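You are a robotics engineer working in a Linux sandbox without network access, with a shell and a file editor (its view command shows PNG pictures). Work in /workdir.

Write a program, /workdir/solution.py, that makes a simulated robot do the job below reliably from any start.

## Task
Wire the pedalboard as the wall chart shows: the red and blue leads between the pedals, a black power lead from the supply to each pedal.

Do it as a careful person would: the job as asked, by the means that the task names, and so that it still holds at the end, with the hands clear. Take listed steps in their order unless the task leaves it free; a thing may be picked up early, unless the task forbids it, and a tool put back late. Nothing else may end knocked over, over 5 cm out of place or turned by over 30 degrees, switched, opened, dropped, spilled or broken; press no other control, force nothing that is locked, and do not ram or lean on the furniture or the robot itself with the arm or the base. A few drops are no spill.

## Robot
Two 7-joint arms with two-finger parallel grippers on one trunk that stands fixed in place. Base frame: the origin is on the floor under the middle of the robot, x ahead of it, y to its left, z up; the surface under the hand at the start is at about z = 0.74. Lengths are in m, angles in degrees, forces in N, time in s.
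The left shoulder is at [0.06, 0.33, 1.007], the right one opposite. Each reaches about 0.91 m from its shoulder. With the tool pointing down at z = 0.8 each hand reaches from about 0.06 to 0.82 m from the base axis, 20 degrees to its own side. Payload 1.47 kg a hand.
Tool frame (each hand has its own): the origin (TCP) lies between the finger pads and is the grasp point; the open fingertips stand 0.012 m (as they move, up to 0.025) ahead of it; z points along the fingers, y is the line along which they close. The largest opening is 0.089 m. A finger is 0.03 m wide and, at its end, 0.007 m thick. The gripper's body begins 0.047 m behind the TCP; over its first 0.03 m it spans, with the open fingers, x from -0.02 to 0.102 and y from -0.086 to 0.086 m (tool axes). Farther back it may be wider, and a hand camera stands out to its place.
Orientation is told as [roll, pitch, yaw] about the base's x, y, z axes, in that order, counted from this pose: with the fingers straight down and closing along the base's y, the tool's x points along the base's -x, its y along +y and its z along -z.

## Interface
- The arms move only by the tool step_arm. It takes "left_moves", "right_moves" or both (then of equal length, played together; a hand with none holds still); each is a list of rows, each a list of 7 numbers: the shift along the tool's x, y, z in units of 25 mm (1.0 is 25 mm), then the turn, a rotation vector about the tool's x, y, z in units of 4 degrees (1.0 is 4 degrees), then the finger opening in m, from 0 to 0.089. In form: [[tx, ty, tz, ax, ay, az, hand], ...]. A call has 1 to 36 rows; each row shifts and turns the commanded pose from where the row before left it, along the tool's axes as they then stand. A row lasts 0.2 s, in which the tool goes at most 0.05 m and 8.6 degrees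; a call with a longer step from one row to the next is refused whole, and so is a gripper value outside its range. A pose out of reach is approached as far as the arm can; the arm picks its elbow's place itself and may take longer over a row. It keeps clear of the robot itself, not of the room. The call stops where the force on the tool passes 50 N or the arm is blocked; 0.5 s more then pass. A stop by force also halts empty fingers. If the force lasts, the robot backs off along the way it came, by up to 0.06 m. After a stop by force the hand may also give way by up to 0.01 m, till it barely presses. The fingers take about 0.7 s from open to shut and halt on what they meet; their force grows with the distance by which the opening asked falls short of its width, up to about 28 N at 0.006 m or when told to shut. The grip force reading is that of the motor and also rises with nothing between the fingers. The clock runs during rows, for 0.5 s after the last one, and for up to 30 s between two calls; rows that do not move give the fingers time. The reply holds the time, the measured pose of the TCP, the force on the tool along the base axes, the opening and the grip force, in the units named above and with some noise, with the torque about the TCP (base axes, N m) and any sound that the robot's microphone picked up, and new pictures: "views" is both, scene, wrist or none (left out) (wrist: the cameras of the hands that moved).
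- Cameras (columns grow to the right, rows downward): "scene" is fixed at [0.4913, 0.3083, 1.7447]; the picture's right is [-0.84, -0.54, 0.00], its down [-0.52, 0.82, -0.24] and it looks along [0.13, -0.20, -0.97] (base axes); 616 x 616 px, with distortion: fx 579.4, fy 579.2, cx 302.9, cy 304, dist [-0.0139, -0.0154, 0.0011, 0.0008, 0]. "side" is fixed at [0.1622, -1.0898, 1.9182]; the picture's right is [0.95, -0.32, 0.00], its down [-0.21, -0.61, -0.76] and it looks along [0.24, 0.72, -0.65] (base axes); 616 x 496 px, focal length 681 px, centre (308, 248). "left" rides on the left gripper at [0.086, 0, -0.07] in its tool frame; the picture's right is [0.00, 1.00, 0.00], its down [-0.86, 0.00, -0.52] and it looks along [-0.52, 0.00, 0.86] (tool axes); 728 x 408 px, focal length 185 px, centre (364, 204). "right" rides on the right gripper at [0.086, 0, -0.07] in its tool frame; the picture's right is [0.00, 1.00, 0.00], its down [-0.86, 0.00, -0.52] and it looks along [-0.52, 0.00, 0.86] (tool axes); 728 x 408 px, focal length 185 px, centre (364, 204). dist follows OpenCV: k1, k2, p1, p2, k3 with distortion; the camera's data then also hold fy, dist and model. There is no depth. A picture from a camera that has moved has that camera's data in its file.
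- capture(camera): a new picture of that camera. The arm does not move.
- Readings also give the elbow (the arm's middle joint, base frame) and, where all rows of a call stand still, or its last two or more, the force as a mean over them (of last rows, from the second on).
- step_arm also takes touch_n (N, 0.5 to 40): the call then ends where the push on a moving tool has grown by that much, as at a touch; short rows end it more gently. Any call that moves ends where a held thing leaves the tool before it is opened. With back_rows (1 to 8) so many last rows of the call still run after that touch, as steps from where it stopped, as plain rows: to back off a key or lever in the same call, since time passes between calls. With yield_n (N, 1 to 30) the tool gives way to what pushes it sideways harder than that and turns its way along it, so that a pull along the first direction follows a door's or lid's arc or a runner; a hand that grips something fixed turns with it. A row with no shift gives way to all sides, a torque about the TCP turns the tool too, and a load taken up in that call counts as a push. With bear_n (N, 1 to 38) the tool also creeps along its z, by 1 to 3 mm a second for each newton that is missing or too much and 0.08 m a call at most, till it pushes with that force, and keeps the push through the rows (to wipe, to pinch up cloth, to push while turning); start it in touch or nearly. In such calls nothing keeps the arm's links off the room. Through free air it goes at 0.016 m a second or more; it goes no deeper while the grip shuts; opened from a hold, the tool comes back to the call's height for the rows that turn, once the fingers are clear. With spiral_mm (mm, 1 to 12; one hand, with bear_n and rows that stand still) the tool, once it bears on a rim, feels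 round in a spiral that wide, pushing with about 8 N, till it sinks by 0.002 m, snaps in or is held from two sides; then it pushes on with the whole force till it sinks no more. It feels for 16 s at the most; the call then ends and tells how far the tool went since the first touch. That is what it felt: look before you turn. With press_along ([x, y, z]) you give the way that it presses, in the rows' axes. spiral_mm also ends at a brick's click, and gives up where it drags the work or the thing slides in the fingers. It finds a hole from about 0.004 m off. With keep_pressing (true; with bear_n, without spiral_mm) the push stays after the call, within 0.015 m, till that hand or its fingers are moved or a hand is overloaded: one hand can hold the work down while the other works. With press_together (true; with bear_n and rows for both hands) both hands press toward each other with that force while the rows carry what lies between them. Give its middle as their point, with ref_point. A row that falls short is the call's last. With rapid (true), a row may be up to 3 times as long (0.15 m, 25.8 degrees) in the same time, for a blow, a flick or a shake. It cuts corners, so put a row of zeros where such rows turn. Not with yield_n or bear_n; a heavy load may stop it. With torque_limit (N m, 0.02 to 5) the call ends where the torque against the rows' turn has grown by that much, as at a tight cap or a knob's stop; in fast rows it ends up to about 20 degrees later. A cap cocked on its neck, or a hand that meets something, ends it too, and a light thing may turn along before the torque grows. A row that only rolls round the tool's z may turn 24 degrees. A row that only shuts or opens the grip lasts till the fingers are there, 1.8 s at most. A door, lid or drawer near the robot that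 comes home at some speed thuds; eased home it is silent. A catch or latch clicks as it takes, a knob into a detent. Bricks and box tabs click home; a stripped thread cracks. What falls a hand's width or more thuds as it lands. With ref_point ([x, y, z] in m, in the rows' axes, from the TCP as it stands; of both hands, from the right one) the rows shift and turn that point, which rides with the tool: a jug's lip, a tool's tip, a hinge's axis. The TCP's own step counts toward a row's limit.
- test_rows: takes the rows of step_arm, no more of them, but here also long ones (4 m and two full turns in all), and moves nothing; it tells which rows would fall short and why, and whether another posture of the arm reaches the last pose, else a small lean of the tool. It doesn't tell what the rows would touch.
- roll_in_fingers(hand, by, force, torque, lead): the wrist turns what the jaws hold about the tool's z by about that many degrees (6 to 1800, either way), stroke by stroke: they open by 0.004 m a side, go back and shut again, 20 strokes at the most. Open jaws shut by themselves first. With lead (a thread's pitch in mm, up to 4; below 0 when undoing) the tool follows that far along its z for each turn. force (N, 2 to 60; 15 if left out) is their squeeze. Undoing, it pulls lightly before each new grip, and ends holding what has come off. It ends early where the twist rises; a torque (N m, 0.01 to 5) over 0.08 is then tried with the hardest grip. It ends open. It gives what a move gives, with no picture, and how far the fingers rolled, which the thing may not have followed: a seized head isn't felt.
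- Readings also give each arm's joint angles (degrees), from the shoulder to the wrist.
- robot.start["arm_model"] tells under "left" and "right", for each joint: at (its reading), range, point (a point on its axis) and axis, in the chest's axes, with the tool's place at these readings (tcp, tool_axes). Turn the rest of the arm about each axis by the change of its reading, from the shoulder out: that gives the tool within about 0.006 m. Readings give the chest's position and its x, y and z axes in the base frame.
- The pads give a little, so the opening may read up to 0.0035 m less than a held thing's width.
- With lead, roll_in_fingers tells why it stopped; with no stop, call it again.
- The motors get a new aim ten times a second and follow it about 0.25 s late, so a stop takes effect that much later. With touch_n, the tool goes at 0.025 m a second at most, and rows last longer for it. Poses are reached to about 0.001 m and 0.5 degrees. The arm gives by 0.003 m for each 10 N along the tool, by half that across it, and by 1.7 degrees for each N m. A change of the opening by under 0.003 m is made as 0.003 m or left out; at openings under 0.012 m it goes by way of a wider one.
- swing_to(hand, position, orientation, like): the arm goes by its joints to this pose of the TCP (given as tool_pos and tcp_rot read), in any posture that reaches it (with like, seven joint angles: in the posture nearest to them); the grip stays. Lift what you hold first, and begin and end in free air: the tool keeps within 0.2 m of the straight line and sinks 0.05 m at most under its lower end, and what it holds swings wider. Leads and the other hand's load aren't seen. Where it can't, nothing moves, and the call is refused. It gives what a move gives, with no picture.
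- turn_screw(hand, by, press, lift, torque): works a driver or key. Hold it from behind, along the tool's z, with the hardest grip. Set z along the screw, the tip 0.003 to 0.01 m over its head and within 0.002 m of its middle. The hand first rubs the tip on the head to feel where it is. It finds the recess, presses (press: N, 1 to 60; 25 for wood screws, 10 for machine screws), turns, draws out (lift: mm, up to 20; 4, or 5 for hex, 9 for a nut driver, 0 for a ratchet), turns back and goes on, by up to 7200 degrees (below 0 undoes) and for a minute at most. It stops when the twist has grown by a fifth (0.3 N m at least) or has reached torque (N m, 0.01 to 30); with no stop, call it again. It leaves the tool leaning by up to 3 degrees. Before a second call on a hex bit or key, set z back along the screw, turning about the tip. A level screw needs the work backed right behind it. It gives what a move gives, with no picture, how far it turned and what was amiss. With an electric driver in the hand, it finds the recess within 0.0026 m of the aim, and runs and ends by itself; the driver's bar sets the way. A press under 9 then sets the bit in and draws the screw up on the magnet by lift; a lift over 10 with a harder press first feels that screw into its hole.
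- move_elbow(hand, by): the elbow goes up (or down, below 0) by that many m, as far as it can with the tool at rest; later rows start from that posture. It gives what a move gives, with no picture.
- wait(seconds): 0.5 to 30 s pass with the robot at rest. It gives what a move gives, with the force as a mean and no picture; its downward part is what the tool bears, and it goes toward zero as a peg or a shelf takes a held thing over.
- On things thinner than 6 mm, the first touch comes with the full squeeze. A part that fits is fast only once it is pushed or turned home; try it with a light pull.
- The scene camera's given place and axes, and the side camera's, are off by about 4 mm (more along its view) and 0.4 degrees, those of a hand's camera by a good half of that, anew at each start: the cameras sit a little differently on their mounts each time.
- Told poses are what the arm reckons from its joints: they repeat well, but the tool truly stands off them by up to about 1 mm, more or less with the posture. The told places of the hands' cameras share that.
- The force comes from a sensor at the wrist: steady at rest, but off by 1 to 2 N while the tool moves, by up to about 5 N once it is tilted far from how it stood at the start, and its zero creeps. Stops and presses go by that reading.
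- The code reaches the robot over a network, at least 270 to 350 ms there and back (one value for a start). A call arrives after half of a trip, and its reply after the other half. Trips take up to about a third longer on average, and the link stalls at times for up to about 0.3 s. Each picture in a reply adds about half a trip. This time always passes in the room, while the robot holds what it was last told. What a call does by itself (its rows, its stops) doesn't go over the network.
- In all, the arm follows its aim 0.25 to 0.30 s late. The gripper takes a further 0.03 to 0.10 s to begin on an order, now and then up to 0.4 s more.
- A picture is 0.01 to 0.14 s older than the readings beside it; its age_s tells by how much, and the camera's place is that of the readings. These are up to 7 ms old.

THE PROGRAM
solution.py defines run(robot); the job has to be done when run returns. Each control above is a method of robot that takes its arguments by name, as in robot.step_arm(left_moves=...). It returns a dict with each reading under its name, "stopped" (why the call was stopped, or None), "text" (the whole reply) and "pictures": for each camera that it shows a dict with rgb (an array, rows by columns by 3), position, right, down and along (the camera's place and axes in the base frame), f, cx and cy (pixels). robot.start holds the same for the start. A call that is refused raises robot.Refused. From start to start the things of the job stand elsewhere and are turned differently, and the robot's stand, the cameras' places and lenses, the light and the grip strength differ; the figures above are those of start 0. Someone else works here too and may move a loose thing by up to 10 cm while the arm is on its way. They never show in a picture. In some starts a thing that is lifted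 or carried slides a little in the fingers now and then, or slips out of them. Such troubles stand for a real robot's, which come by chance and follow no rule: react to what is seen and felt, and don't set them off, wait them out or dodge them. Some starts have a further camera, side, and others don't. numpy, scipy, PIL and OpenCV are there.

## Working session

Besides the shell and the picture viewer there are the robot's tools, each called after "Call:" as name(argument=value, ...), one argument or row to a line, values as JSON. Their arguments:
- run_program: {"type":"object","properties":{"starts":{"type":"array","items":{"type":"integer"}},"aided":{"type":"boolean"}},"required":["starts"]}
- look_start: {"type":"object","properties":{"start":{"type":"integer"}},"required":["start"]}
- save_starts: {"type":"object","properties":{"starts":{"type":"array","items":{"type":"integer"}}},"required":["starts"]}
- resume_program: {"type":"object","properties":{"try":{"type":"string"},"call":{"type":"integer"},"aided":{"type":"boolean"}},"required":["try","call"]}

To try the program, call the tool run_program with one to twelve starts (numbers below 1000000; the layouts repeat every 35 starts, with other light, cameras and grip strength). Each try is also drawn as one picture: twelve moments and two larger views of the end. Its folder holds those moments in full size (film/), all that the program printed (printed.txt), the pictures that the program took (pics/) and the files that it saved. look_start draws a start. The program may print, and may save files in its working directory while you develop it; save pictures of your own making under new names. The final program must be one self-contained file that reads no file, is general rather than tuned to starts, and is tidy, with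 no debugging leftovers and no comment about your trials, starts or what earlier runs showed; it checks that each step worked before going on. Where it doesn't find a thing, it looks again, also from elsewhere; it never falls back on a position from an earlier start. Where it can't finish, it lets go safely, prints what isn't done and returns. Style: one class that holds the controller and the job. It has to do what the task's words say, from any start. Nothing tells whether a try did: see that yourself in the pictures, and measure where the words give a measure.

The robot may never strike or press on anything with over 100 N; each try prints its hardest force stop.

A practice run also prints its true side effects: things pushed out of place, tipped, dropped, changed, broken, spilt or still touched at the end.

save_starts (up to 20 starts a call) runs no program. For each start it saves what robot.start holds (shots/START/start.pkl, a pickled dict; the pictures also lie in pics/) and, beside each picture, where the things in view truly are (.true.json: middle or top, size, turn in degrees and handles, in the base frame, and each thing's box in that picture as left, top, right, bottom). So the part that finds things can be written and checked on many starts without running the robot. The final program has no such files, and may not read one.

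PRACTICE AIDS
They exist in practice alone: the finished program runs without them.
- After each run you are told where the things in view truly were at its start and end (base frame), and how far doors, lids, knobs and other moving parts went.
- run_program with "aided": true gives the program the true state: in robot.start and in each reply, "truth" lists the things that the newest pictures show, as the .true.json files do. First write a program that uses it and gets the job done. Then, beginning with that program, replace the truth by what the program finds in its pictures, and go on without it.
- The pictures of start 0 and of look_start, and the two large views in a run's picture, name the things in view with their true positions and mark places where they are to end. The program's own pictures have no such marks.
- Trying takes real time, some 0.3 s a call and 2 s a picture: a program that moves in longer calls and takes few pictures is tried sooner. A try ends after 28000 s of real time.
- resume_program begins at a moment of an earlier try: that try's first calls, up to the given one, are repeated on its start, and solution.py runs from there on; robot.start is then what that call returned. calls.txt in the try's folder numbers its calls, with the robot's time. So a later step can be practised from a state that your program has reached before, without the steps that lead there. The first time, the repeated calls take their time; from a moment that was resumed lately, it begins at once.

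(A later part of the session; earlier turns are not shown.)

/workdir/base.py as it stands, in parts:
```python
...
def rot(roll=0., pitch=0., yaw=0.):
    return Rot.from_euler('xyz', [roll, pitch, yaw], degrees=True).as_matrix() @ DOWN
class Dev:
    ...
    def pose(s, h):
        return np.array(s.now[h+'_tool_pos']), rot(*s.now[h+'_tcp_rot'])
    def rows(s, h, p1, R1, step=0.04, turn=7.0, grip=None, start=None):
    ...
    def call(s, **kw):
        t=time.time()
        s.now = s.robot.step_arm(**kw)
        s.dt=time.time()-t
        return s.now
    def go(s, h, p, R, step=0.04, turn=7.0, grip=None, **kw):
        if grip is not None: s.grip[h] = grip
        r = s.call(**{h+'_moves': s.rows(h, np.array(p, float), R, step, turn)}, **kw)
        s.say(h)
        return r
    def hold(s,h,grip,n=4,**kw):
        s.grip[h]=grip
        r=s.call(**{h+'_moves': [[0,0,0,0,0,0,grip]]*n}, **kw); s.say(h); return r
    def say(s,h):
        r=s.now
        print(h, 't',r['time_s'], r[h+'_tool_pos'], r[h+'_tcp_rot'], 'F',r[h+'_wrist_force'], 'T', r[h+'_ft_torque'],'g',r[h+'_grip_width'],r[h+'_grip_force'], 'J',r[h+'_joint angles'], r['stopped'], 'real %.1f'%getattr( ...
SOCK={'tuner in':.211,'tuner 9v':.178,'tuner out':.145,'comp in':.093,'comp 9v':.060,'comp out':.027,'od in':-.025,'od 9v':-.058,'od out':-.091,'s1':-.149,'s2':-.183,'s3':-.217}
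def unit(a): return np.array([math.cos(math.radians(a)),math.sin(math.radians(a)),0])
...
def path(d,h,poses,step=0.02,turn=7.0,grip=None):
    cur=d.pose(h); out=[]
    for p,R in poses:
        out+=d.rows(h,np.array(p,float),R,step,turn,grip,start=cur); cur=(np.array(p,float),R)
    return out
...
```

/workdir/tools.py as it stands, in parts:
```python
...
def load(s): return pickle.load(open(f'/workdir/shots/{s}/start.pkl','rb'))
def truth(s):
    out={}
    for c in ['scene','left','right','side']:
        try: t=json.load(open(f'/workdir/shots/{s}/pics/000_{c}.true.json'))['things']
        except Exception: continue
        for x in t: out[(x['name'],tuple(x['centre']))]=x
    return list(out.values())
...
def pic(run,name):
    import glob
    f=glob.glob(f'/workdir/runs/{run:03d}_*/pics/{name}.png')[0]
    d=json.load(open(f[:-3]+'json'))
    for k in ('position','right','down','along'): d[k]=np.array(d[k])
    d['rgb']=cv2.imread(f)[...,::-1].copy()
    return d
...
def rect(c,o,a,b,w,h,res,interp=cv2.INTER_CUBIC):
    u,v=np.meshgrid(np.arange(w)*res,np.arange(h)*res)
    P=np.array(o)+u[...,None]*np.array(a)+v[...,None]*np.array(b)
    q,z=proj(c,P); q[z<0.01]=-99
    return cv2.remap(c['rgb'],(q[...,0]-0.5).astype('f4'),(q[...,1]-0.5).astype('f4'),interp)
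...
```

Call:
run_program(
  starts=[1],
  aided=true,
)

```text
start 1: the program ran to its end; ended at 166 s after 108 calls; force stops 0; side effects: red lead a is still touched; power lead b is still touched; picture: runs/006_start1/film.png
truly, at the start (base frame, m): red patch lead middle [0.564, 0.319, 0.744]; red patch plug middle [0.57, 0.427, 0.747], turned -5.0 degrees; red patch plug middle [0.558, 0.211, 0.747], turned -9.0 degrees; blue patch lead middle [0.569, -0.058, 0.744]; blue patch plug middle [0.569, 0.05, 0.747], turned -2.0 degrees; blue patch plug middle [0.569, -0.166, 0.747], turned -5.0 degrees; power lead middle [0.544, 0.17, 0.742]; power plug middle [0.529, 0.425, 0.746], turned 3.0 degrees; power plug middle [0.555, -0.085, 0.746], turned -177.0 degrees; power lead middle [0.442, 0.1, 0.742]; power plug middle [0.453, 0.355, 0.746], turned -3.0 degrees; power plug middle [0.428, -0.156, 0.746], turned 177.0 degrees; power lead middle [0.383, 0.07, 0.742]; power plug middle [0.374, 0.325, 0.746], turned 2.0 degrees; power plug middle [0.389, -0.186, 0.746], turned -178.0 degrees; pedalboard middle [0.674, 0.151, 0.778], turned -89.0 degrees
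truly, at the end (base frame, m): red patch lead middle [0.507, 0.262, 0.765]; red patch plug middle [0.602, 0.295, 0.782], turned -85.0 degrees; red patch plug middle [0.446, 0.178, 0.748], turned 167.0 degrees; blue patch lead middle [0.569, -0.058, 0.744]; blue patch plug middle [0.569, 0.05, 0.747], turned -2.0 degrees; blue patch plug middle [0.569, -0.166, 0.747], turned -3.0 degrees; power lead middle [0.542, 0.17, 0.742]; power plug middle [0.53, 0.425, 0.746], turned 3.0 degrees; power plug middle [0.556, -0.085, 0.746], turned -177.0 degrees; power lead middle [0.435, 0.1, 0.742]; power plug middle [0.453, 0.355, 0.746], turned -4.0 degrees; power plug middle [0.428, -0.156, 0.746], turned 177.0 degrees; power lead middle [0.434, 0.087, 0.75]; power plug middle [0.373, 0.326, 0.746], turned 2.0 degrees; power plug middle [0.598, -0.066, 0.781], turned -99.0 degrees; pedalboard middle [0.677, 0.15, 0.778], turned -88.0 degrees
left push 3 uvz -46.6 -0.1 -0.2 [-0.1, 0.0, 1.0] F [-9.73, -0.12, 4.55] T [-0.01, -0.07, 0.0] []  t 130.9
left push 4 uvz -46.5 -0.2 -0.1 [0.0, 0.2, 1.0] F [-14.78, -0.03, 7.04] T [-0.05, -0.05, 0.03] []  t 132.4
left push 5 uvz -46.3 -0.2 -0.4 [0.0, 0.4, 1.0] F [-17.36, -0.3, 7.6] T [0.0, 0.0, 0.02] []  t 133.9
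left push 6 uvz -46.0 0.1 -2.1 [0.0, 0.8, 1.0] F [-20.02, 0.08, 6.75] T [-0.02, 0.09, 0.04] []  t 135.4
left push 7 uvz -45.1 0.2 -2.6 [0.0, 0.9, 1.0] F [-22.04, 0.02, 6.98] T [0.01, 0.13, 0.04] []  t 136.9
left push 8 uvz -34.8 0.3 -1.6 [-0.1, 0.0, 1.0] F [-5.13, 0.17, 0.31] T [-0.01, 0.03, 0.02] []  t 138.3
left push 9 uvz -32.0 0.3 -1.4 [-0.1, -0.1, 1.0] F [-4.42, 0.15, -0.03] T [-0.02, 0.04, 0.02] []  t 139.9
left push 10 uvz -29.6 0.2 -1.6 [-0.1, -0.1, 1.0] F [-3.17, 0.27, -0.6] T [-0.05, 0.02, 0.02] []  t 141.3
left push 11 uvz -28.7 0.5 -1.5 [0.0, 0.0, 1.1] F [-4.79, 0.47, 0.33] T [-0.03, 0.02, 0.04] []  t 142.8
left push 12 uvz -28.2 0.3 -1.4 [-0.1, 0.1, 1.1] F [-7.79, 0.12, 1.63] T [-0.02, 0.05, 0.06] []  t 144.4
left push 13 uvz -27.1 0.2 -1.4 [-0.1, 0.2, 1.1] F [-11.23, 0.15, 3.28] T [0.02, 0.07, 0.07] []  t 145.9
left push 14 uvz -26.6 0.2 -1.3 [-0.1, 0.3, 1.1] F [-13.95, -0.04, 4.69] T [-0.01, 0.04, 0.06] []  t 147.4
left push 15 uvz -23.1 0.3 -1.5 [0.0, 0.3, 1.1] F [-11.44, 0.21, 3.05] T [-0.03, 0.08, 0.08] []  t 148.9
left push 16 uvz -21.4 0.3 -1.4 [-0.1, 0.3, 1.1] F [-11.29, -0.34, 2.91] T [-0.01, 0.09, 0.07] []  t 150.3
left push 17 uvz -18.9 0.4 -1.1 [0.0, 0.3, 1.2] F [-10.79, 0.14, 3.01] T [0.02, 0.05, 0.09] []  t 151.8
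    pedalboard [0.677, 0.15, 0.778] -88.0 0
left pull 0 uvz -18.8 0.4 -1.2 [0.0, 0.3, 1.1] F [-8.26, -0.01, 1.71] T [-0.05, 0.08, 0.08] []  t 154.7
left pull 1 uvz -18.9 0.4 -1.2 [0.0, 0.2, 1.2] F [-5.03, 0.06, 0.15] T [0.01, 0.15, 0.09] []  t 156.2
left pull 2 uvz -18.9 0.5 -1.2 [-0.1, 0.1, 1.2] F [-3.18, -0.57, -0.68] T [-0.02, 0.14, 0.09] []  t 157.6
left pull 3 uvz -18.9 0.4 -1.2 [-0.1, 0.0, 1.2] F [0.18, -0.28, -2.75] T [-0.02, 0.16, 0.08] []  t 159.1
left pull 4 uvz -18.9 0.4 -1.2 [-0.1, 0.0, 1.2] F [0.65, -0.35, -3.03] T [-0.06, 0.13, 0.1] []  t 160.6
left pull 5 uvz -19.0 0.4 -1.3 [-0.1, -0.1, 1.2] F [3.94, -0.17, -4.47] T [-0.02, 0.17, 0.07] []  t 162.1
left pull 6 uvz -19.0 0.4 -1.3 [-0.1, -0.2, 1.2] F [7.08, 0.02, -5.85] T [-0.01, 0.17, 0.08] []  t 163.6
left pull 7 uvz -19.1 0.6 -1.3 [-0.1, -0.3, 1.2] F [8.97, -0.69, -6.69] T [-0.04, 0.12, 0.08] []  t 165.1
    pedalboard [0.677, 0.15, 0.778] -88.0 0
```

```bash
cd /workdir; cat runs/006*/printed.txt | sed 's/stopped in row//; s/(.* hand): the force on the tool changed.* t /TOUCH t /' | cut -c1-150
```

```text
right off 0 0 uvz -25.1 1.9 -0.7 [0.1, 0.3, 1.2] F [-0.4, 0.8, -0.4] T [0.04, 0.04, 0.02] []  6 TOUCH t 15.1
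right off 1.5 0 uvz -22.7 2.3 -0.6 [0.0, 0.4, 0.7] F [-3.8, 0.2, 1.2] T [0.01, 0.05, 0.0] []  t 19.3
right off -1.5 0 uvz -24.7 1.6 -0.6 [0.3, 0.3, 1.4] F [-1.2, 2.5, -1.8] T [0.09, 0.07, 0.07] []  5 TOUCH t 23.8
right off 0 1.5 uvz -23.0 0.2 1.2 [0.0, 0.3, 0.9] F [-0.1, 0.2, 0.4] T [-0.01, 0.02, 0.0] []  5 TOUCH t 28.3
right off 0 -1.5 uvz -22.5 1.2 -1.0 [0.5, 0.1, 1.0] F [-2.7, 0.5, 1.6] T [0.02, -0.01, 0.0] []  5 TOUCH t 32.9
right off 3 0 uvz -22.3 3.7 0.3 [0.1, -0.1, 0.9] F [-2.3, -0.8, -0.3] T [-0.05, 0.06, -0.03] []  t 37.1
right off 0 -3 uvz -22.2 0.5 -2.6 [0.2, -0.3, 1.0] F [-2.7, 0.4, 1.2] T [0.01, 0.0, 0.01] []  t 41.6
right off 0 3 uvz -22.2 0.3 2.5 [0.4, 0.4, 1.0] F [-2.6, -0.2, -0.7] T [0.02, 0.07, -0.01] []  t 46.0
right push 0 uvz -27.6 0.1 0.1 [-0.3, 0.0, 1.0] F [-0.06, 0.29, -0.33] T [-0.04, -0.01, -0.01] []  t 50.0
right push 1 uvz -27.6 0.1 0.2 [-0.3, 0.0, 1.0] F [-0.07, 0.39, -0.37] T [-0.08, -0.03, -0.01] []  t 51.5
right push 2 uvz -26.2 0.4 0.1 [-0.3, 0.0, 1.0] F [-0.29, 0.55, -0.31] T [-0.1, -0.01, -0.01] []  t 53.0
right push 3 uvz -24.8 0.6 0.1 [-0.3, 0.1, 1.0] F [-0.35, 0.38, -0.05] T [-0.04, -0.06, -0.01] []  t 54.5
right push 4 uvz -23.9 -0.3 0.0 [-0.3, 0.0, 1.0] F [-0.37, 0.21, -0.18] T [-0.03, -0.02, -0.01] []  t 56.0
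right push 5 uvz -23.3 0.7 -0.1 [-0.3, 0.0, 1.0] F [-0.25, 0.22, -0.37] T [-0.02, -0.03, -0.01] []  t 57.5
right push 6 uvz -22.0 -0.2 -0.2 [-0.3, 0.0, 1.0] F [-0.33, 0.46, -0.19] T [-0.03, -0.04, -0.01] []  t 59.1
right push 7 uvz -21.6 1.2 -0.7 [-0.2, 0.2, 1.1] F [-1.67, 1.7, -0.69] T [0.07, 0.06, 0.04] []  t 60.6
right push 8 uvz -21.1 1.1 -0.6 [-0.2, 0.2, 1.1] F [-2.58, 1.68, 0.03] T [0.02, 0.06, 0.04] []  t 62.1
right push 9 uvz -20.6 1.1 -0.6 [-0.2, 0.2, 1.1] F [-2.99, 1.65, 0.35] T [0.01, 0.07, 0.04] []  t 63.6
right push 10 uvz -19.2 1.2 -0.7 [-0.3, 0.2, 1.1] F [-4.72, 1.15, 1.29] T [-0.01, 0.03, 0.03] []  t 65.1
right push 11 uvz -19.2 1.2 -0.7 [-0.3, 0.2, 1.1] F [-4.87, 1.05, 1.42] T [0.0, 0.04, 0.03] []  t 66.6
right push 12 uvz -19.0 1.3 -0.7 [-0.3, 0.3, 1.1] F [-7.33, 0.41, 2.72] T [-0.04, 0.04, 0.01] []  t 68.0
right push 13 uvz -17.8 1.4 -0.5 [-0.2, 0.3, 1.1] F [-6.66, 1.02, 2.38] T [-0.01, 0.07, 0.02] []  t 69.5
right push 14 uvz -17.3 1.4 -0.5 [-0.3, 0.4, 1.1] F [-8.03, 0.71, 2.9] T [-0.04, 0.08, 0.0] []  t 71.0
right push 15 uvz -16.8 1.3 -0.5 [-0.4, 0.5, 1.1] F [-9.6, -0.29, 3.49] T [-0.04, 0.1, -0.02] []  t 72.5
    pedalboard [0.676, 0.15, 0.778] -88.0 0
right pull 0 uvz -16.8 1.3 -0.5 [-0.3, 0.4, 1.1] F [-7.83, 0.17, 2.73] T [-0.05, 0.05, -0.01] []  t 75.2
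right pull 1 uvz -16.9 1.2 -0.6 [-0.2, 0.2, 1.1] F [-4.68, 1.29, 1.41] T [-0.02, 0.05, 0.02] []  t 76.7
right pull 2 uvz -16.9 1.2 -0.6 [-0.2, 0.2, 1.1] F [-4.46, 1.38, 1.35] T [-0.03, 0.05, 0.02] []  t 78.2
right pull 3 uvz -17.0 1.0 -0.6 [0.0, 0.1, 1.3] F [-1.1, 2.77, -0.11] T [0.02, 0.0, 0.06] []  t 79.7
right pull 4 uvz -17.9 1.0 -0.7 [-0.1, 0.0, 1.3] F [-0.11, 2.85, -0.55] T [0.01, 0.01, 0.06] []  t 81.2
right pull 5 uvz -18.2 1.0 -0.7 [-0.1, 0.0, 1.3] F [0.44, 3.01, -0.91] T [0.02, 0.02, 0.06] []  t 82.7
right pull 6 uvz -20.6 1.0 -0.5 [-0.1, 0.1, 1.3] F [-1.36, 2.37, -0.43] T [0.05, 0.01, 0.05] []  t 84.2
right pull 7 uvz -21.7 0.8 -0.8 [-0.1, 0.1, 1.3] F [-1.25, 2.29, -0.56] T [0.06, 0.02, 0.04] []  t 85.6
    pedalboard [0.676, 0.15, 0.778] -88.0 0
left off 0 0 uvz -38.1 0.5 -0.9 [0.1, -0.1, 0.7] F [-1.8, -0.8, -1.5] T [-0.01, 0.09, -0.03] []  t 90.9
left off 1.5 0 uvz -45.8 0.8 -0.5 [-0.3, -0.1, 0.8] F [0.0, -0.1, -0.3] T [0.02, -0.02, 0.01] []  6 TOUCH t 95.6
left off -1.5 0 uvz -46.5 -1.3 -0.3 [-0.2, 0.0, 0.9] F [-0.6, 0.7, -0.7] T [0.03, 0.06, 0.05] []  6 TOUCH t 100.0
left off 0 1.5 uvz -37.5 0.1 0.6 [-0.2, 0.4, 1.1] F [-3.8, 1.3, -1.1] T [-0.02, 0.02, 0.08] []  t 105.1
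left off 0 -1.5 uvz -47.2 0.0 -1.5 [-0.2, 0.1, 1.0] F [-0.5, 0.0, 0.2] T [0.0, -0.05, 0.02] []  5 TOUCH t 109.5
left off 3 0 uvz -47.2 2.2 -0.1 [0.2, -0.2, 1.0] F [-0.8, -0.5, 0.1] T [-0.01, -0.08, 0.0] []  5 TOUCH t 113.5
left off 0 -3 uvz -47.7 -0.7 -2.4 [-0.2, 0.0, 1.0] F [-0.9, -0.3, 0.0] T [0.01, -0.07, 0.01] []  5 TOUCH t 117.5
left off 0 3 uvz -40.3 0.2 1.5 [-0.2, 0.4, 1.1] F [0.3, 0.2, -2.0] T [0.0, 0.02, 0.03] []  8 TOUCH t 122.4
left push 0 uvz -49.0 0.2 -0.3 [-0.1, -0.4, 1.0] F [-0.25, -0.16, -0.19] T [0.01, -0.05, 0.02] []  t 126.5
left push 1 uvz -46.9 -0.2 -0.5 [-0.1, -0.4, 1.0] F [-0.43, 0.05, -0.05] T [-0.02, -0.1, 0.02] []  t 127.9
left push 2 uvz -46.7 -0.3 -0.4 [0.0, -0.2, 1.1] F [-5.36, 0.4, 2.56] T [-0.05, -0.06, 0.04] []  t 129.4
left push 3 uvz -46.6 -0.1 -0.2 [-0.1, 0.0, 1.0] F [-9.73, -0.12, 4.55] T [-0.01, -0.07, 0.0] []  t 130.9
left push 4 uvz -46.5 -0.2 -0.1 [0.0, 0.2, 1.0] F [-14.78, -0.03, 7.04] T [-0.05, -0.05, 0.03] []  t 132.4
left push 5 uvz -46.3 -0.2 -0.4 [0.0, 0.4, 1.0] F [-17.36, -0.3, 7.6] T [0.0, 0.0, 0.02] []  t 133.9
left push 6 uvz -46.0 0.1 -2.1 [0.0, 0.8, 1.0] F [-20.02, 0.08, 6.75] T [-0.02, 0.09, 0.04] []  t 135.4
left push 7 uvz -45.1 0.2 -2.6 [0.0, 0.9, 1.0] F [-22.04, 0.02, 6.98] T [0.01, 0.13, 0.04] []  t 136.9
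left push 8 uvz -34.8 0.3 -1.6 [-0.1, 0.0, 1.0] F [-5.13, 0.17, 0.31] T [-0.01, 0.03, 0.02] []  t 138.3
left push 9 uvz -32.0 0.3 -1.4 [-0.1, -0.1, 1.0] F [-4.42, 0.15, -0.03] T [-0.02, 0.04, 0.02] []  t 139.9
left push 10 uvz -29.6 0.2 -1.6 [-0.1, -0.1, 1.0] F [-3.17, 0.27, -0.6] T [-0.05, 0.02, 0.02] []  t 141.3
left push 11 uvz -28.7 0.5 -1.5 [0.0, 0.0, 1.1] F [-4.79, 0.47, 0.33] T [-0.03, 0.02, 0.04] []  t 142.8
left push 12 uvz -28.2 0.3 -1.4 [-0.1, 0.1, 1.1] F [-7.79, 0.12, 1.63] T [-0.02, 0.05, 0.06] []  t 144.4
left push 13 uvz -27.1 0.2 -1.4 [-0.1, 0.2, 1.1] F [-11.23, 0.15, 3.28] T [0.02, 0.07, 0.07] []  t 145.9
left push 14 uvz -26.6 0.2 -1.3 [-0.1, 0.3, 1.1] F [-13.95, -0.04, 4.69] T [-0.01, 0.04, 0.06] []  t 147.4
left push 15 uvz -23.1 0.3 -1.5 [0.0, 0.3, 1.1] F [-11.44, 0.21, 3.05] T [-0.03, 0.08, 0.08] []  t 148.9
left push 16 uvz -21.4 0.3 -1.4 [-0.1, 0.3, 1.1] F [-11.29, -0.34, 2.91] T [-0.01, 0.09, 0.07] []  t 150.3
left push 17 uvz -18.9 0.4 -1.1 [0.0, 0.3, 1.2] F [-10.79, 0.14, 3.01] T [0.02, 0.05, 0.09] []  t 151.8
    pedalboard [0.677, 0.15, 0.778] -88.0 0
left pull 0 uvz -18.8 0.4 -1.2 [0.0, 0.3, 1.1] F [-8.26, -0.01, 1.71] T [-0.05, 0.08, 0.08] []  t 154.7
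left pull 1 uvz -18.9 0.4 -1.2 [0.0, 0.2, 1.2] F [-5.03, 0.06, 0.15] T [0.01, 0.15, 0.09] []  t 156.2
left pull 2 uvz -18.9 0.5 -1.2 [-0.1, 0.1, 1.2] F [-3.18, -0.57, -0.68] T [-0.02, 0.14, 0.09] []  t 157.6
left pull 3 uvz -18.9 0.4 -1.2 [-0.1, 0.0, 1.2] F [0.18, -0.28, -2.75] T [-0.02, 0.16, 0.08] []  t 159.1
left pull 4 uvz -18.9 0.4 -1.2 [-0.1, 0.0, 1.2] F [0.65, -0.35, -3.03] T [-0.06, 0.13, 0.1] []  t 160.6
left pull 5 uvz -19.0 0.4 -1.3 [-0.1, -0.1, 1.2] F [3.94, -0.17, -4.47] T [-0.02, 0.17, 0.07] []  t 162.1
left pull 6 uvz -19.0 0.4 -1.3 [-0.1, -0.2, 1.2] F [7.08, 0.02, -5.85] T [-0.01, 0.17, 0.08] []  t 163.6
left pull 7 uvz -19.1 0.6 -1.3 [-0.1, -0.3, 1.2] F [8.97, -0.69, -6.69] T [-0.04, 0.12, 0.08] []  t 165.1
    pedalboard [0.677, 0.15, 0.778] -88.0 0
```

```bash
cd /workdir; cat > solution.py <<'E'
import sys; sys.path.insert(0,'/workdir')
from base import *
def run(robot):
    d=Dev(robot); d.say=lambda h: None
    C=np.array([0.674,0.151,0]); U=unit(1); V=unit(91)
    sock=lambda n: C-0.0592*U+(SOCK[n]+0.0012)*V+0.7821*Z
    d.go('left',[0.60,0.15,0.92],rot())
    ref={}
    def shift():
        c=robot.capture(camera='left')['pictures']['left']
        out=[]
        for v,u in ((-0.183,-0.02),(0.178,-0.02)):
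            o=C+u*U+v*V+0.803*Z
            a,b=np.meshgrid(np.arange(-100,100)*0.0004,np.arange(-80,80)*0.0004)
            P=o+a[...,None]*V+b[...,None]*U-c['position']; z=P@c['along']
            im=cv2.remap(c['rgb'][...,1],(c['f']*(P@c['right'])/z+c['cx']).astype('f4'),(c['f']*(P@c['down'])/z+c['cy']).astype('f4'),cv2.INTER_CUBIC)
            ref.setdefault(v,im[70:130,30:170])
            m=cv2.matchTemplate(im,ref[v],cv2.TM_CCOEFF_NORMED); y,x=np.unravel_index(m.argmax(),m.shape)
            out.append(((y-70)*0.4,(x-30)*0.4,round(float(m.max()),2)))
        print('     board shift',np.round(out,1).tolist())
    def rep(h,s,tag):
        p,R=d.pose(h); q=p-s
        f=d.now[h+'_wrist_force']
        print(h,tag,'uvz %.1f %.1f %.1f'%(1e3*q@U,1e3*q@V,1e3*q[2]),d.now[h+'_tcp_rot'],'F',f,[l for l in d.now['text'].split('\n') if l.startswith(('heard','the '))],(d.now['stopped'] or '')[25:70],'t',d.now['time_s'])
    shift()
    h='right'
    for (x,y,th),name,mode in (((0.428,-0.156,-93),'s2','bear'),((0.389,-0.186,-88),'s3','quick')):
        pr=np.array([x,y,0])-0.005*unit(th); s=sock(name)+0.0205*Z
        d.go(h,pr+0.85*Z,rot(0,0,th),grip=0.03)
        d.go(h,pr+0.7665*Z,rot(0,0,th),step=0.015)
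        d.hold(h,0.0,n=1)
        d.call(right_moves=path(d,h,[(pr+0.81*Z,rot(0,0,th)),(s-0.045*U,rot(0,0,1))]))
        d.go(h,s-0.031*U,rot(0,0,1),step=0.005); rep(h,s,'pre')
        d.hold(h,0.0,n=1,bear_n=6,spiral_mm=4,press_along=[-1,0,0]); rep(h,s,'spiral6'); shift()
        if mode=='bear':
            for f in (8,10,12,14):
                d.hold(h,0.0,n=3,bear_n=f,press_along=[-1,0,0]); rep(h,s,f'bear {f}'); shift()
                if 'snap' in d.now['text']: break
        else:
            for k in range(3):
                d.call(right_moves=[[-0.010/0.025,0,0,0,0,0,0],[0]*7,[0.004/0.025,0,0,0,0,0,0]]); rep(h,s,'quick'); shift()
                if 'snap' in d.now['text']: break
        for k in range(4):
            d.call(right_moves=[[0.002/0.025,0,0,0,0,0,0],[0]*7]); rep(h,s,'pull')
            if d.now['right_wrist_force'][0]>5: break
        shift()
        d.hold(h,0.02,n=1); p,R=d.pose(h)
        d.go(h,p+0.07*Z,R,views='wrist')
E
```

```text
(no output)
```

Call:
run_program(
  starts=[1,36],
)

```text
start 1: the program ran to its end; ended at 77 s after 39 calls; force stops 0; side effects: none; picture: runs/007_start1/film.png
truly, at the start (base frame, m): red patch lead middle [0.564, 0.319, 0.744]; red patch plug middle [0.57, 0.427, 0.747], turned -5.0 degrees; red patch plug middle [0.558, 0.211, 0.747], turned -9.0 degrees; blue patch lead middle [0.569, -0.058, 0.744]; blue patch plug middle [0.569, 0.05, 0.747], turned -2.0 degrees; blue patch plug middle [0.569, -0.166, 0.747], turned -5.0 degrees; power lead middle [0.544, 0.17, 0.742]; power plug middle [0.529, 0.425, 0.746], turned 3.0 degrees; power plug middle [0.555, -0.085, 0.746], turned -177.0 degrees; power lead middle [0.442, 0.1, 0.742]; power plug middle [0.453,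 0.355, 0.746], turned -3.0 degrees; power plug middle [0.428, -0.156, 0.746], turned 177.0 degrees; power lead middle [0.383, 0.07, 0.742]; power plug middle [0.374, 0.325, 0.746], turned 2.0 degrees; power plug middle [0.389, -0.186, 0.746], turned -178.0 degrees; pedalboard middle [0.674, 0.151, 0.778], turned -89.0 degrees
truly, at the end (base frame, m): red patch lead middle [0.564, 0.319, 0.744]; red patch plug middle [0.57, 0.427, 0.747], turned -5.0 degrees; red patch plug middle [0.558, 0.211, 0.747], turned -9.0 degrees; blue patch lead middle [0.569, -0.058, 0.744]; blue patch plug middle [0.569, 0.05, 0.747], turned -2.0 degrees; blue patch plug middle [0.569, -0.166, 0.747], turned -5.0 degrees; power lead middle [0.544, 0.17, 0.742]; power plug middle [0.529, 0.425, 0.746], turned 3.0 degrees; power plug middle [0.555, -0.085, 0.746], turned -177.0 degrees; power lead middle [0.465, 0.118, 0.749]; power plug middle [0.452, 0.359, 0.746], turned 2.0 degrees; power plug middle [0.601, -0.031, 0.782], turned -90.0 degrees; power lead middle [0.438, 0.089, 0.751]; power plug middle [0.373, 0.327, 0.746], turned 2.0 degrees; power plug middle [0.603, -0.065, 0.783], turned -83.0 degrees; pedalboard middle [0.675, 0.151, 0.778], turned -89.0 degrees
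     board shift [[0.0, 0.0, 1.0], [0.0, 0.0, 1.0]]
right pre uvz -31.5 -0.1 -0.2 [0.0, 0.1, 1.1] F [-0.1, -0.1, 0.0] []  t 15.8
right spiral6 uvz -24.9 0.9 -0.3 [0.2, 0.3, 1.2] F [-1.6, -0.4, 0.0] ['the right tool went since the first touch: [0.0027, 0.0, 0.0]'] and): it sank and bears again, or is held fro t 24.9
     board shift [[0.4, 0.0, 0.9], [0.4, 0.0, 1.0]]
right bear 8 uvz -24.8 1.0 -0.2 [0.1, 0.6, 1.2] F [-8.9, -2.9, 3.0] []  t 26.9
     board shift [[0.4, 0.0, 0.9], [0.0, 0.0, 1.0]]
right bear 10 uvz -24.4 1.0 -0.2 [0.1, 0.6, 1.2] F [-9.0, -3.0, 3.2] []  t 28.9
     board shift [[0.4, 0.0, 0.9], [0.4, 0.0, 1.0]]
right bear 12 uvz -24.3 0.8 -0.1 [0.0, 0.8, 1.2] F [-12.1, -3.7, 4.4] []  t 30.8
     board shift [[0.4, 0.0, 0.8], [0.0, 0.0, 1.0]]
right bear 14 uvz -20.2 1.1 -0.3 [0.1, 0.6, 1.2] F [-8.6, -2.6, 3.4] ['heard: snap']  t 32.8
     board shift [[0.4, 0.0, 0.8], [0.0, 0.0, 1.0]]
right pull uvz -20.1 1.1 -0.2 [0.0, 0.7, 1.2] F [-4.5, -1.6, 1.6] []  t 34.5
right pull uvz -20.2 1.1 -0.3 [0.1, 0.6, 1.2] F [-0.8, -0.3, -0.1] []  t 35.8
right pull uvz -20.3 1.1 -0.3 [0.2, 0.4, 1.2] F [3.9, 0.8, -2.3] []  t 37.2
right pull uvz -22.3 0.9 -0.4 [0.2, 0.2, 1.2] F [4.4, 1.4, -2.6] []  t 38.6
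     board shift [[0.4, 0.0, 0.8], [0.0, 0.0, 1.0]]
right pre uvz -31.5 -0.1 0.7 [-0.2, -0.1, 1.1] F [-0.2, -0.3, -0.3] []  t 54.9
right spiral6 uvz -22.7 1.3 1.4 [0.0, 3.0, 0.5] F [-1.0, -0.5, -0.7] ['the right tool went since the first touch: [0.0042, 0.0004, 0.0013]'] and): it sank and bears again, or is held fro t 67.0
     board shift [[0.4, 0.0, 0.7], [0.0, 0.0, 1.0]]
right quick uvz -18.2 1.3 1.1 [-0.1, 3.2, 0.4] F [-4.2, -1.5, 0.5] ['heard: snap']  t 69.0
     board shift [[0.8, 0.0, 0.7], [0.4, 0.0, 1.0]]
right pull uvz -18.2 1.3 1.0 [0.0, 3.0, 0.5] F [-0.6, -0.4, -0.8] []  t 70.7
right pull uvz -18.4 1.3 1.0 [0.1, 2.7, 0.4] F [3.8, 0.7, -2.4] []  t 72.0
right pull uvz -19.5 1.2 0.9 [0.1, 2.6, 0.4] F [5.6, 1.2, -2.7] []  t 73.3
     board shift [[0.8, 0.0, 0.7], [0.0, 0.0, 1.0]]

start 36: the program ran to its end; ended at 86 s after 40 calls; force stops 0; side effects: none; picture: runs/007_start36/film.png
truly, at the start (base frame, m): red patch lead middle [0.564, 0.319, 0.744]; red patch plug middle [0.57, 0.427, 0.747], turned -5.0 degrees; red patch plug middle [0.557, 0.211, 0.747], turned -9.0 degrees; blue patch lead middle [0.569, -0.057, 0.744]; blue patch plug middle [0.569, 0.051, 0.747], turned -2.0 degrees; blue patch plug middle [0.569, -0.165, 0.747], turned -5.0 degrees; power lead middle [0.543, 0.17, 0.742]; power plug middle [0.529, 0.426, 0.746], turned 3.0 degrees; power plug middle [0.555, -0.085, 0.746], turned -177.0 degrees; power lead middle [0.442, 0.1, 0.742]; power plug middle [0.453, 0.355, 0.746], turned -3.0 degrees; power plug middle [0.428, -0.156, 0.746], turned 177.0 degrees; power lead middle [0.383, 0.07, 0.742]; power plug middle [0.374, 0.326, 0.746], turned 2.0 degrees; power plug middle [0.389, -0.186, 0.746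], turned -178.0 degrees; polishing cloth middle [0.548, -0.315, 0.752], its own corners [[0.498, -0.215, 0.742], [0.442, -0.389, 0.741], [0.646, -0.408, 0.741], [0.639, -0.222, 0.741]], 44% lying open
truly, at the end (base frame, m): red patch lead middle [0.564, 0.319, 0.744]; red patch plug middle [0.57, 0.427, 0.747], turned -5.0 degrees; red patch plug middle [0.557, 0.211, 0.747], turned -9.0 degrees; blue patch lead middle [0.569, -0.057, 0.744]; blue patch plug middle [0.569, 0.051, 0.747], turned -2.0 degrees; blue patch plug middle [0.569, -0.165, 0.747], turned -5.0 degrees; power lead middle [0.543, 0.17, 0.742]; power plug middle [0.529, 0.426, 0.746], turned 3.0 degrees; power plug middle [0.555, -0.085, 0.746], turned -177.0 degrees; power lead middle [0.465, 0.118, 0.75]; power plug middle [0.452, 0.359, 0.746], turned 1.0 degrees; power plug middle [0.601, -0.031, 0.782], turned -89.0 degrees; power lead middle [0.437, 0.088, 0.749]; power plug middle [0.372, 0.326, 0.746], turned 2.0 degrees; power plug middle [0.602, -0.065, 0.781], turned -94.0 degrees; pedalboard middle [0.675, 0.151, 0.778], turned -89.0 degrees
     board shift [[0.0, 0.0, 1.0], [0.0, 0.0, 1.0]]
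right pre uvz -30.5 -0.4 0.5 [0.4, 0.1, 1.2] F [-0.1, 0.1, -0.2] []  t 16.6
right spiral6 uvz -24.5 1.0 0.4 [1.6, 0.6, 1.6] F [-1.6, -0.2, 0.6] ['the right tool went since the first touch: [0.004, -0.0002, 0.0]'] and): it sank and bears again, or is held fro t 24.4
     board shift [[0.0, 0.0, 0.9], [0.0, 0.0, 1.0]]
right bear 8 uvz -24.1 1.1 0.5 [1.4, 1.0, 1.5] F [-9.9, -3.4, 4.2] []  t 26.6
     board shift [[0.0, 0.0, 0.8], [0.0, 0.0, 1.0]]
right bear 10 uvz -24.1 1.2 0.5 [1.4, 1.0, 1.5] F [-9.8, -3.4, 4.2] []  t 28.6
     board shift [[0.0, 0.0, 0.8], [0.0, 0.0, 1.0]]
right bear 12 uvz -23.5 1.2 0.6 [1.4, 1.2, 1.6] F [-11.8, -3.4, 4.9] []  t 30.8
     board shift [[0.0, 0.0, 0.8], [0.0, 0.0, 1.0]]
right bear 14 uvz -19.7 1.3 0.4 [1.4, 0.8, 1.5] F [-8.2, -2.9, 4.0] ['heard: snap']  t 33.0
     board shift [[0.4, 0.0, 0.8], [0.0, 0.0, 1.0]]
right pull uvz -19.6 1.2 0.4 [1.4, 0.9, 1.5] F [-3.5, -0.4, 1.1] []  t 35.1
right pull uvz -19.7 1.2 0.4 [1.4, 0.8, 1.5] F [-0.8, 0.2, -0.4] []  t 36.5
right pull uvz -19.9 1.2 0.2 [1.6, 0.4, 1.5] F [4.9, 1.8, -2.5] []  t 37.9
right pull uvz -21.9 1.2 0.3 [1.6, 0.3, 1.5] F [5.8, 2.4, -2.4] []  t 39.3
     board shift [[0.0, 0.0, 0.8], [0.0, 0.0, 1.0]]
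right pre uvz -31.0 -0.4 -0.1 [0.0, 0.1, 1.3] F [0.2, -0.1, -0.3] []  t 55.8
right spiral6 uvz -24.3 1.0 0.9 [1.7, 0.4, 1.5] F [-8.5, -5.5, 8.2] ['the right tool went since the first touch: [0.0032, -0.0004, 0.001]']  t 73.5
     board shift [[0.8, 0.0, 0.9], [0.0, 0.0, 1.0]]
right quick uvz -18.9 1.2 -0.2 [1.6, 0.8, 1.6] F [-8.9, -5.3, 6.6] ['heard: snap']  t 75.7
     board shift [[1.2, 0.0, 0.9], [0.0, 0.0, 1.0]]
right pull uvz -19.0 1.1 -0.3 [1.7, 0.4, 1.5] F [-4.2, -3.9, 5.1] []  t 77.7
right pull uvz -19.1 1.1 -0.3 [1.7, 0.3, 1.5] F [-0.5, -3.0, 2.3] []  t 79.1
right pull uvz -19.3 1.0 -0.4 [1.8, 0.0, 1.5] F [4.3, -1.4, 0.2] []  t 80.4
right pull uvz -21.2 1.1 -0.3 [1.9, 0.0, 1.5] F [5.9, -0.8, -0.5] []  t 81.7
     board shift [[1.2, 0.0, 0.9], [0.0, 0.0, 1.0]]
```

```bash
cd /workdir; cat runs/007*/printed.txt runs/008*/printed.txt| cut -c1-200; ls -l --time-style=full-iso runs/00[78]*/pics/000_left.png runs/00[78]*/film.png
```

```text
     board shift [[0.0, 0.0, 1.0], [0.0, 0.0, 1.0]]
right pre uvz -31.5 -0.1 -0.2 [0.0, 0.1, 1.1] F [-0.1, -0.1, 0.0] []  t 15.8
right spiral6 uvz -24.9 0.9 -0.3 [0.2, 0.3, 1.2] F [-1.6, -0.4, 0.0] ['the right tool went since the first touch: [0.0027, 0.0, 0.0]'] and): it sank and bears again, or is held fro t 24.9
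     board shift [[0.4, 0.0, 0.9], [0.4, 0.0, 1.0]]
right bear 8 uvz -24.8 1.0 -0.2 [0.1, 0.6, 1.2] F [-8.9, -2.9, 3.0] []  t 26.9
     board shift [[0.4, 0.0, 0.9], [0.0, 0.0, 1.0]]
right bear 10 uvz -24.4 1.0 -0.2 [0.1, 0.6, 1.2] F [-9.0, -3.0, 3.2] []  t 28.9
     board shift [[0.4, 0.0, 0.9], [0.4, 0.0, 1.0]]
right bear 12 uvz -24.3 0.8 -0.1 [0.0, 0.8, 1.2] F [-12.1, -3.7, 4.4] []  t 30.8
     board shift [[0.4, 0.0, 0.8], [0.0, 0.0, 1.0]]
right bear 14 uvz -20.2 1.1 -0.3 [0.1, 0.6, 1.2] F [-8.6, -2.6, 3.4] ['heard: snap']  t 32.8
     board shift [[0.4, 0.0, 0.8], [0.0, 0.0, 1.0]]
right pull uvz -20.1 1.1 -0.2 [0.0, 0.7, 1.2] F [-4.5, -1.6, 1.6] []  t 34.5
right pull uvz -20.2 1.1 -0.3 [0.1, 0.6, 1.2] F [-0.8, -0.3, -0.1] []  t 35.8
right pull uvz -20.3 1.1 -0.3 [0.2, 0.4, 1.2] F [3.9, 0.8, -2.3] []  t 37.2
right pull uvz -22.3 0.9 -0.4 [0.2, 0.2, 1.2] F [4.4, 1.4, -2.6] []  t 38.6
     board shift [[0.4, 0.0, 0.8], [0.0, 0.0, 1.0]]
right pre uvz -31.5 -0.1 0.7 [-0.2, -0.1, 1.1] F [-0.2, -0.3, -0.3] []  t 54.9
right spiral6 uvz -22.7 1.3 1.4 [0.0, 3.0, 0.5] F [-1.0, -0.5, -0.7] ['the right tool went since the first touch: [0.0042, 0.0004, 0.0013]'] and): it sank and bears again, or is held fro t 67.0
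     board shift [[0.4, 0.0, 0.7], [0.0, 0.0, 1.0]]
right quick uvz -18.2 1.3 1.1 [-0.1, 3.2, 0.4] F [-4.2, -1.5, 0.5] ['heard: snap']  t 69.0
     board shift [[0.8, 0.0, 0.7], [0.4, 0.0, 1.0]]
right pull uvz -18.2 1.3 1.0 [0.0, 3.0, 0.5] F [-0.6, -0.4, -0.8] []  t 70.7
right pull uvz -18.4 1.3 1.0 [0.1, 2.7, 0.4] F [3.8, 0.7, -2.4] []  t 72.0
right pull uvz -19.5 1.2 0.9 [0.1, 2.6, 0.4] F [5.6, 1.2, -2.7] []  t 73.3
     board shift [[0.8, 0.0, 0.7], [0.0, 0.0, 1.0]]
     board shift [[0.0, 0.0, 1.0], [0.0, 0.0, 1.0]]
right pre uvz -30.5 -0.4 0.5 [0.4, 0.1, 1.2] F [-0.1, 0.1, -0.2] []  t 16.6
right spiral6 uvz -24.5 1.0 0.4 [1.6, 0.6, 1.6] F [-1.6, -0.2, 0.6] ['the right tool went since the first touch: [0.004, -0.0002, 0.0]'] and): it sank and bears again, or is held fro t 24.4
     board shift [[0.0, 0.0, 0.9], [0.0, 0.0, 1.0]]
right bear 8 uvz -24.1 1.1 0.5 [1.4, 1.0, 1.5] F [-9.9, -3.4, 4.2] []  t 26.6
     board shift [[0.0, 0.0, 0.8], [0.0, 0.0, 1.0]]
right bear 10 uvz -24.1 1.2 0.5 [1.4, 1.0, 1.5] F [-9.8, -3.4, 4.2] []  t 28.6
     board shift [[0.0, 0.0, 0.8], [0.0, 0.0, 1.0]]
right bear 12 uvz -23.5 1.2 0.6 [1.4, 1.2, 1.6] F [-11.8, -3.4, 4.9] []  t 30.8
     board shift [[0.0, 0.0, 0.8], [0.0, 0.0, 1.0]]
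right bear 14 uvz -19.7 1.3 0.4 [1.4, 0.8, 1.5] F [-8.2, -2.9, 4.0] ['heard: snap']  t 33.0
     board shift [[0.4, 0.0, 0.8], [0.0, 0.0, 1.0]]
right pull uvz -19.6 1.2 0.4 [1.4, 0.9, 1.5] F [-3.5, -0.4, 1.1] []  t 35.1
right pull uvz -19.7 1.2 0.4 [1.4, 0.8, 1.5] F [-0.8, 0.2, -0.4] []  t 36.5
right pull uvz -19.9 1.2 0.2 [1.6, 0.4, 1.5] F [4.9, 1.8, -2.5] []  t 37.9
right pull uvz -21.9 1.2 0.3 [1.6, 0.3, 1.5] F [5.8, 2.4, -2.4] []  t 39.3
     board shift [[0.0, 0.0, 0.8], [0.0, 0.0, 1.0]]
right pre uvz -31.0 -0.4 -0.1 [0.0, 0.1, 1.3] F [0.2, -0.1, -0.3] []  t 55.8
right spiral6 uvz -24.3 1.0 0.9 [1.7, 0.4, 1.5] F [-8.5, -5.5, 8.2] ['the right tool went since the first touch: [0.0032, -0.0004, 0.001]']  t 73.5
     board shift [[0.8, 0.0, 0.9], [0.0, 0.0, 1.0]]
right quick uvz -18.9 1.2 -0.2 [1.6, 0.8, 1.6] F [-8.9, -5.3, 6.6] ['heard: snap']  t 75.7
     board shift [[1.2, 0.0, 0.9], [0.0, 0.0, 1.0]]
right pull uvz -19.0 1.1 -0.3 [1.7, 0.4, 1.5] F [-4.2, -3.9, 5.1] []  t 77.7
right pull uvz -19.1 1.1 -0.3 [1.7, 0.3, 1.5] F [-0.5, -3.0, 2.3] []  t 79.1
right pull uvz -19.3 1.0 -0.4 [1.8, 0.0, 1.5] F [4.3, -1.4, 0.2] []  t 80.4
right pull uvz -21.2 1.1 -0.3 [1.9, 0.0, 1.5] F [5.9, -0.8, -0.5] []  t 81.7
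     board shift [[1.2, 0.0, 0.9], [0.0, 0.0, 1.0]]
-rw-r--r-- 1 agent agent 1132300 1970-01-01 00:00:00.000000000 +0000 runs/007_start1/film.png
-rw-r--r-- 1 agent agent  388390 1970-01-01 00:00:00.000000000 +0000 runs/007_start1/pics/000_left.png
-rw-r--r-- 1 agent agent 1126774 1970-01-01 00:00:00.000000000 +0000 runs/007_start36/film.png
-rw-r--r-- 1 agent agent  433153 1970-01-01 00:00:00.000000000 +0000 runs/007_start36/pics/000_left.pngcat: 'runs/008*/printed.txt': No such file or directory
```

```bash
cd /workdir; cat > coarse.py <<'E'
from tools import *
import time
def colour_maps(rgb):
    f=cv2.GaussianBlur(rgb.astype('f4'),(0,0),1.0)+6
    r,g,b=np.log(f[...,0]),np.log(f[...,1]),np.log(f[...,2])
    return r-g, g-b, (r+g+b)/3
def find(views):
    res=0.005; x0,y0=1.0,0.7; w,h=260,140
    O=np.zeros((h,w),'f4'); G=O.copy(); N=O.copy()
    for c in views:
        rg,gb,l=colour_maps(c['rgb'])
        m=np.dstack([np.clip((rg-0.55)/0.3,0,1),np.clip((-rg-0.15)/0.25,0,1),np.ones_like(l)]).astype('f4')
        t=rect(dict(c,rgb=m),[x0,y0,0.803],[0,-1,0],[-1,0,0],w,h,res,cv2.INTER_LINEAR)
        O+=t[...,0];G+=t[...,1];N+=t[...,2]
    O/=np.maximum(N,2);G/=np.maximum(N,2)
    best=(-9,)
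    gy,gx=np.mgrid[-30:31,-40:41]*res
    for yaw in np.arange(-30,31,1.5):
        a=np.radians(yaw); u=-gy*np.cos(a)-gx*np.sin(a); v=gy*np.sin(a)-gx*np.cos(a)
        def box(vc):
            s=lambda m:np.clip(np.minimum(0.059+m-abs(u+0.002),0.05+m-abs(v-vc))/res+.5,0,1)
            k=s(0)/s(0).sum(); r=s(0.015)-s(0); return (k-r/r.sum()).astype('f4')
        S=cv2.filter2D(O,-1,box(-0.058))+cv2.filter2D(G,-1,box(0.06))
        i,j=np.unravel_index(S.argmax(),S.shape)
        if S[i,j]>best[0]: best=(S[i,j],x0-i*res,y0-j*res,yaw)
    return best
if __name__=='__main__':
    B={}
    for s in range(35):
        p=load(s)['pictures']; b=find([p[k] for k in p]); b2=find([p[k] for k in ('left','right','scene')]); B[s]=b[1:]
        T=truth(s); t=[t for t in T if t['name']=='pedalboard']; cl=[t['centre'] for t in T if 'cloth' in t['name']]
        a=np.radians(b[3]); U=np.array([np.cos(a),np.sin(a)]); V=np.array([-U[1],U[0]])
        o=''
        for nm in ('red patch plug','blue patch plug','power plug'):
            o+=' |'
            for q in T:
                if q['name']==nm:
                    d=np.array(q['centre'][:2])-b[1:3]; o+=' %d,%d'%(1e3*(d@U+0.061),1e3*d@V)
        print(s,np.round(b,3),round(b2[0],2),(t[0]['centre'][:2],t[0]['yaw']+90) if t else '',o)
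    pickle.dump(B,open('boards.pkl','wb'))
E
python3 coarse.py | sed 's/  */ /g'
```

```text
0 [0.975 0.725 0.09 3. ] 0.94 | -55,304 -100,92 | -38,-27 -50,-243 | -127,251 -131,-260 -192,232 -244,-276 -255,314 -275,-196
1 [0.954 0.67 0.15 1.5 ] 0.91 ([0.674, 0.151], 1.0) | -31,279 -49,63 | -42,-97 -48,-313 | -72,278 -60,-231 -150,210 -188,-299 -230,182 -228,-328
2 [ 1.168 0.6 0.175 -3. ] 1.19 ([0.6, 0.177], -3.0) | -55,257 -44,41 | -73,-52 -34,-264 | -133,246 -73,-262 -174,272 -141,-237 -241,243 -198,-265
3 [0.66 0.775 0.095 9. ] 0.55 | -30,304 -64,90 | -73,-37 -128,-246 | -93,244 -224,-250 -118,317 -224,-183 -205,369 -290,-134
4 [ 0.983 0.665 0.08 -4.5 ] 0.9 ([0.672, 0.079], -3.0) | -104,336 -70,122 | -52,-50 -39,-265 | -154,328 -124,-182 -120,260 -97,-250 -227,171 -170,-336
5 [0.997 0.715 0.17 0. ] 0.94 ([0.721, 0.171], 0.0) | -55,245 -71,29 | -64,-87 -71,-303 | -127,203 -120,-307 -162,202 -160,-309 -215,264 -215,-246
6 [ 0.873 0.735 0.15 -4.5 ] 0.76 ([0.742, 0.145], -3.0) | -67,216 -67,0 | -43,-104 -23,-319 | -97,150 -94,-361 -157,246 -129,-263 -206,108 -165,-400
7 [0.925 0.73 0.12 1.5 ] 0.88 ([0.739, 0.123], 3.0) | -44,304 -31,88 | -51,-83 -44,-298 | -80,215 -99,-294 -128,264 -220,-238 -151,146 -191,-363
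8 [1.07 0.59 0.14 0. ] 1.04 | -53,288 -32,73 | -61,-63 -60,-279 | -85,181 -16,-325 -123,216 -114,-295 -161,219 -219,-288
9 [0.799 0.73 0.115 3. ] 0.74 | -46,287 -57,73 | -95,32 -73,-183 | -130,288 -147,-223 -179,278 -194,-231 -244,199 -218,-311
10 [ 0.95 0.69 0.17 -3. ] 0.87 | -50,319 -55,103 | -52,15 -28,-199 | -147,235 -79,-270 -206,339 -166,-171 -260,182 -227,-327
11 [ 0.752 0.71 0.11 -7.5 ] 0.71 | -114,241 -95,25 | -60,-60 -31,-274 | -77,288 -76,-222 -213,159 -125,-344 -290,243 -225,-264
12 [0.905 0.735 0.135 6. ] 0.86 | -77,263 -99,49 | -91,-90 -66,-305 | -116,326 -173,-182 -28,200 -146,-296 -231,250 -194,-259
13 [1.091 0.655 0.14 0. ] 1.05 | -34,312 -80,101 | -27,-61 -68,-273 | -119,250 -126,-255 -155,314 -94,-188 -219,236 -197,-274
14 [0.782 0.72 0.09 6. ] 0.63 | -45,298 -40,83 | -48,-6 -95,-217 | -115,254 -196,-249 -150,328 -103,-157 -235,265 -238,-246
15 [0.768 0.705 0.155 7.5 ] 0.65 ([0.706, 0.159], 6.0) | -27,244 -71,32 | -97,-84 -120,-298 | -117,192 -174,-315 -62,264 -171,-234 -131,273 -234,-227
16 [0.831 0.735 0.14 0. ] 0.88 | -94,251 -94,35 | -78,-61 -99,-276 | -118,163 -168,-345 -138,137 -225,-363 -188,296 -210,-213
17 [ 1.017 0.74 0.165 -3. ] 1.0 | -8,96 -45,-116 | -88,-63 -97,-279 | -105,223 -49,-285 -195,178 -258,-325 -252,88 -180,-414
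18 [ 0.864 0.725 0.16 -1.5 ] 0.82 | -33,214 -24,-1 | -122,-8 -6,-189 | -122,224 -49,-282 -256,317 -194,-189 -142,290 -230,-212
19 [ 1.01 0.625 0.1 -4.5 ] 0.95 | -121,294 -106,79 | -96,-36 -66,-249 | -161,271 -103,-236 -210,220 -244,-267 -234,144 -233,-362
20 [ 0.831 0.645 0.1 -6. ] 0.73 ([0.655, 0.101], -2.0) | -50,264 -33,49 | -56,-80 -16,-293 | -90,310 -78,-200 -183,271 -128,-236 -246,185 -173,-320
21 [0.723 0.72 0.12 1.5 ] 0.63 | -48,308 -33,93 | -59,-17 -95,-230 | -48,214 -57,-296 -97,216 -141,-293 -163,297 -210,-210
22 [0.978 0.715 0.17 6. ] 0.9 ([0.718, 0.166], 5.0) | -18,273 -62,62 | -93,-82 -80,-297 | -70,258 -122,-250 -166,189 -238,-316 -206,237 -185,-273
23 [0.914 0.71 0.16 3. ] 0.86 ([0.713, 0.161], 3.0) | -69,243 -62,27 | -104,-116 -84,-331 | -95,165 -175,-340 -196,288 -178,-222 -240,183 -232,-321
24 [ 0.651 0.735 0.16 13.5 ] 0.59 | 12,281 -50,74 | -56,-38 -99,-250 | -49,225 -167,-273 -84,249 -209,-246 -123,177 -299,-302
25 [ 0.938 0.72 0.1 -3. ] 0.82 | -95,277 -51,65 | -43,-39 -45,-254 | -144,195 -138,-315 -167,269 -171,-242 -232,117 -206,-393
26 [0.919 0.75 0.17 7.5 ] 0.85 | -29,248 -78,38 | -76,-108 -102,-323 | -98,188 -142,-321 -143,293 -158,-217 -196,176 -251,-332
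27 [ 0.713 0.7 0.17 10.5 ] 0.69 | 5,180 -25,-33 | -91,-23 -101,-239 | -89,144 -222,-339 -48,232 -182,-249 -128,258 -242,-239
28 [0.732 0.715 0.155 0. ] 0.68 ([0.719, 0.152], 0.0) | -43,227 -51,11 | -94,-38 -82,-253 | -120,177 -94,-333 -249,148 -149,-347 -146,265 -208,-238
29 [ 0.877 0.725 0.15 -1.5 ] 0.79 | -52,219 -70,4 | -96,-131 -4,-325 | -135,248 -55,-256 -173,244 -101,-261 -218,178 -158,-329
30 [0.989 0.695 0.15 3. ] 1.0 ([0.697, 0.156], 3.0) | -44,301 -55,86 | -46,-11 -64,-226 | -83,212 -149,-293 -132,338 -126,-171 -212,216 -192,-294
31 [0.888 0.66 0.13 6. ] 0.97 | -19,301 -51,87 | -56,-48 -77,-263 | -107,197 -205,-304 -108,274 -182,-230 -192,294 -271,-211
32 [ 0.809 0.755 0.135 -9. ] 0.79 ([0.762, 0.134], -9.0) | -98,229 -86,14 | -50,-114 17,-319 | -129,187 -69,-320 -195,93 -130,-413 -175,249 -175,-261
33 [0.959 0.705 0.135 6. ] 0.91 | -48,247 -78,33 | -83,-84 -64,-299 | -90,170 -187,-328 -110,318 -143,-187 -227,250 -270,-259
34 [0.925 0.71 0.18 0. ] 0.84 ([0.712, 0.177], 0.0) | -46,208 -41,-7 | -86,-53 -73,-269 | -112,121 -162,-385 -145,210 -144,-296 -184,204 -235,-304
```

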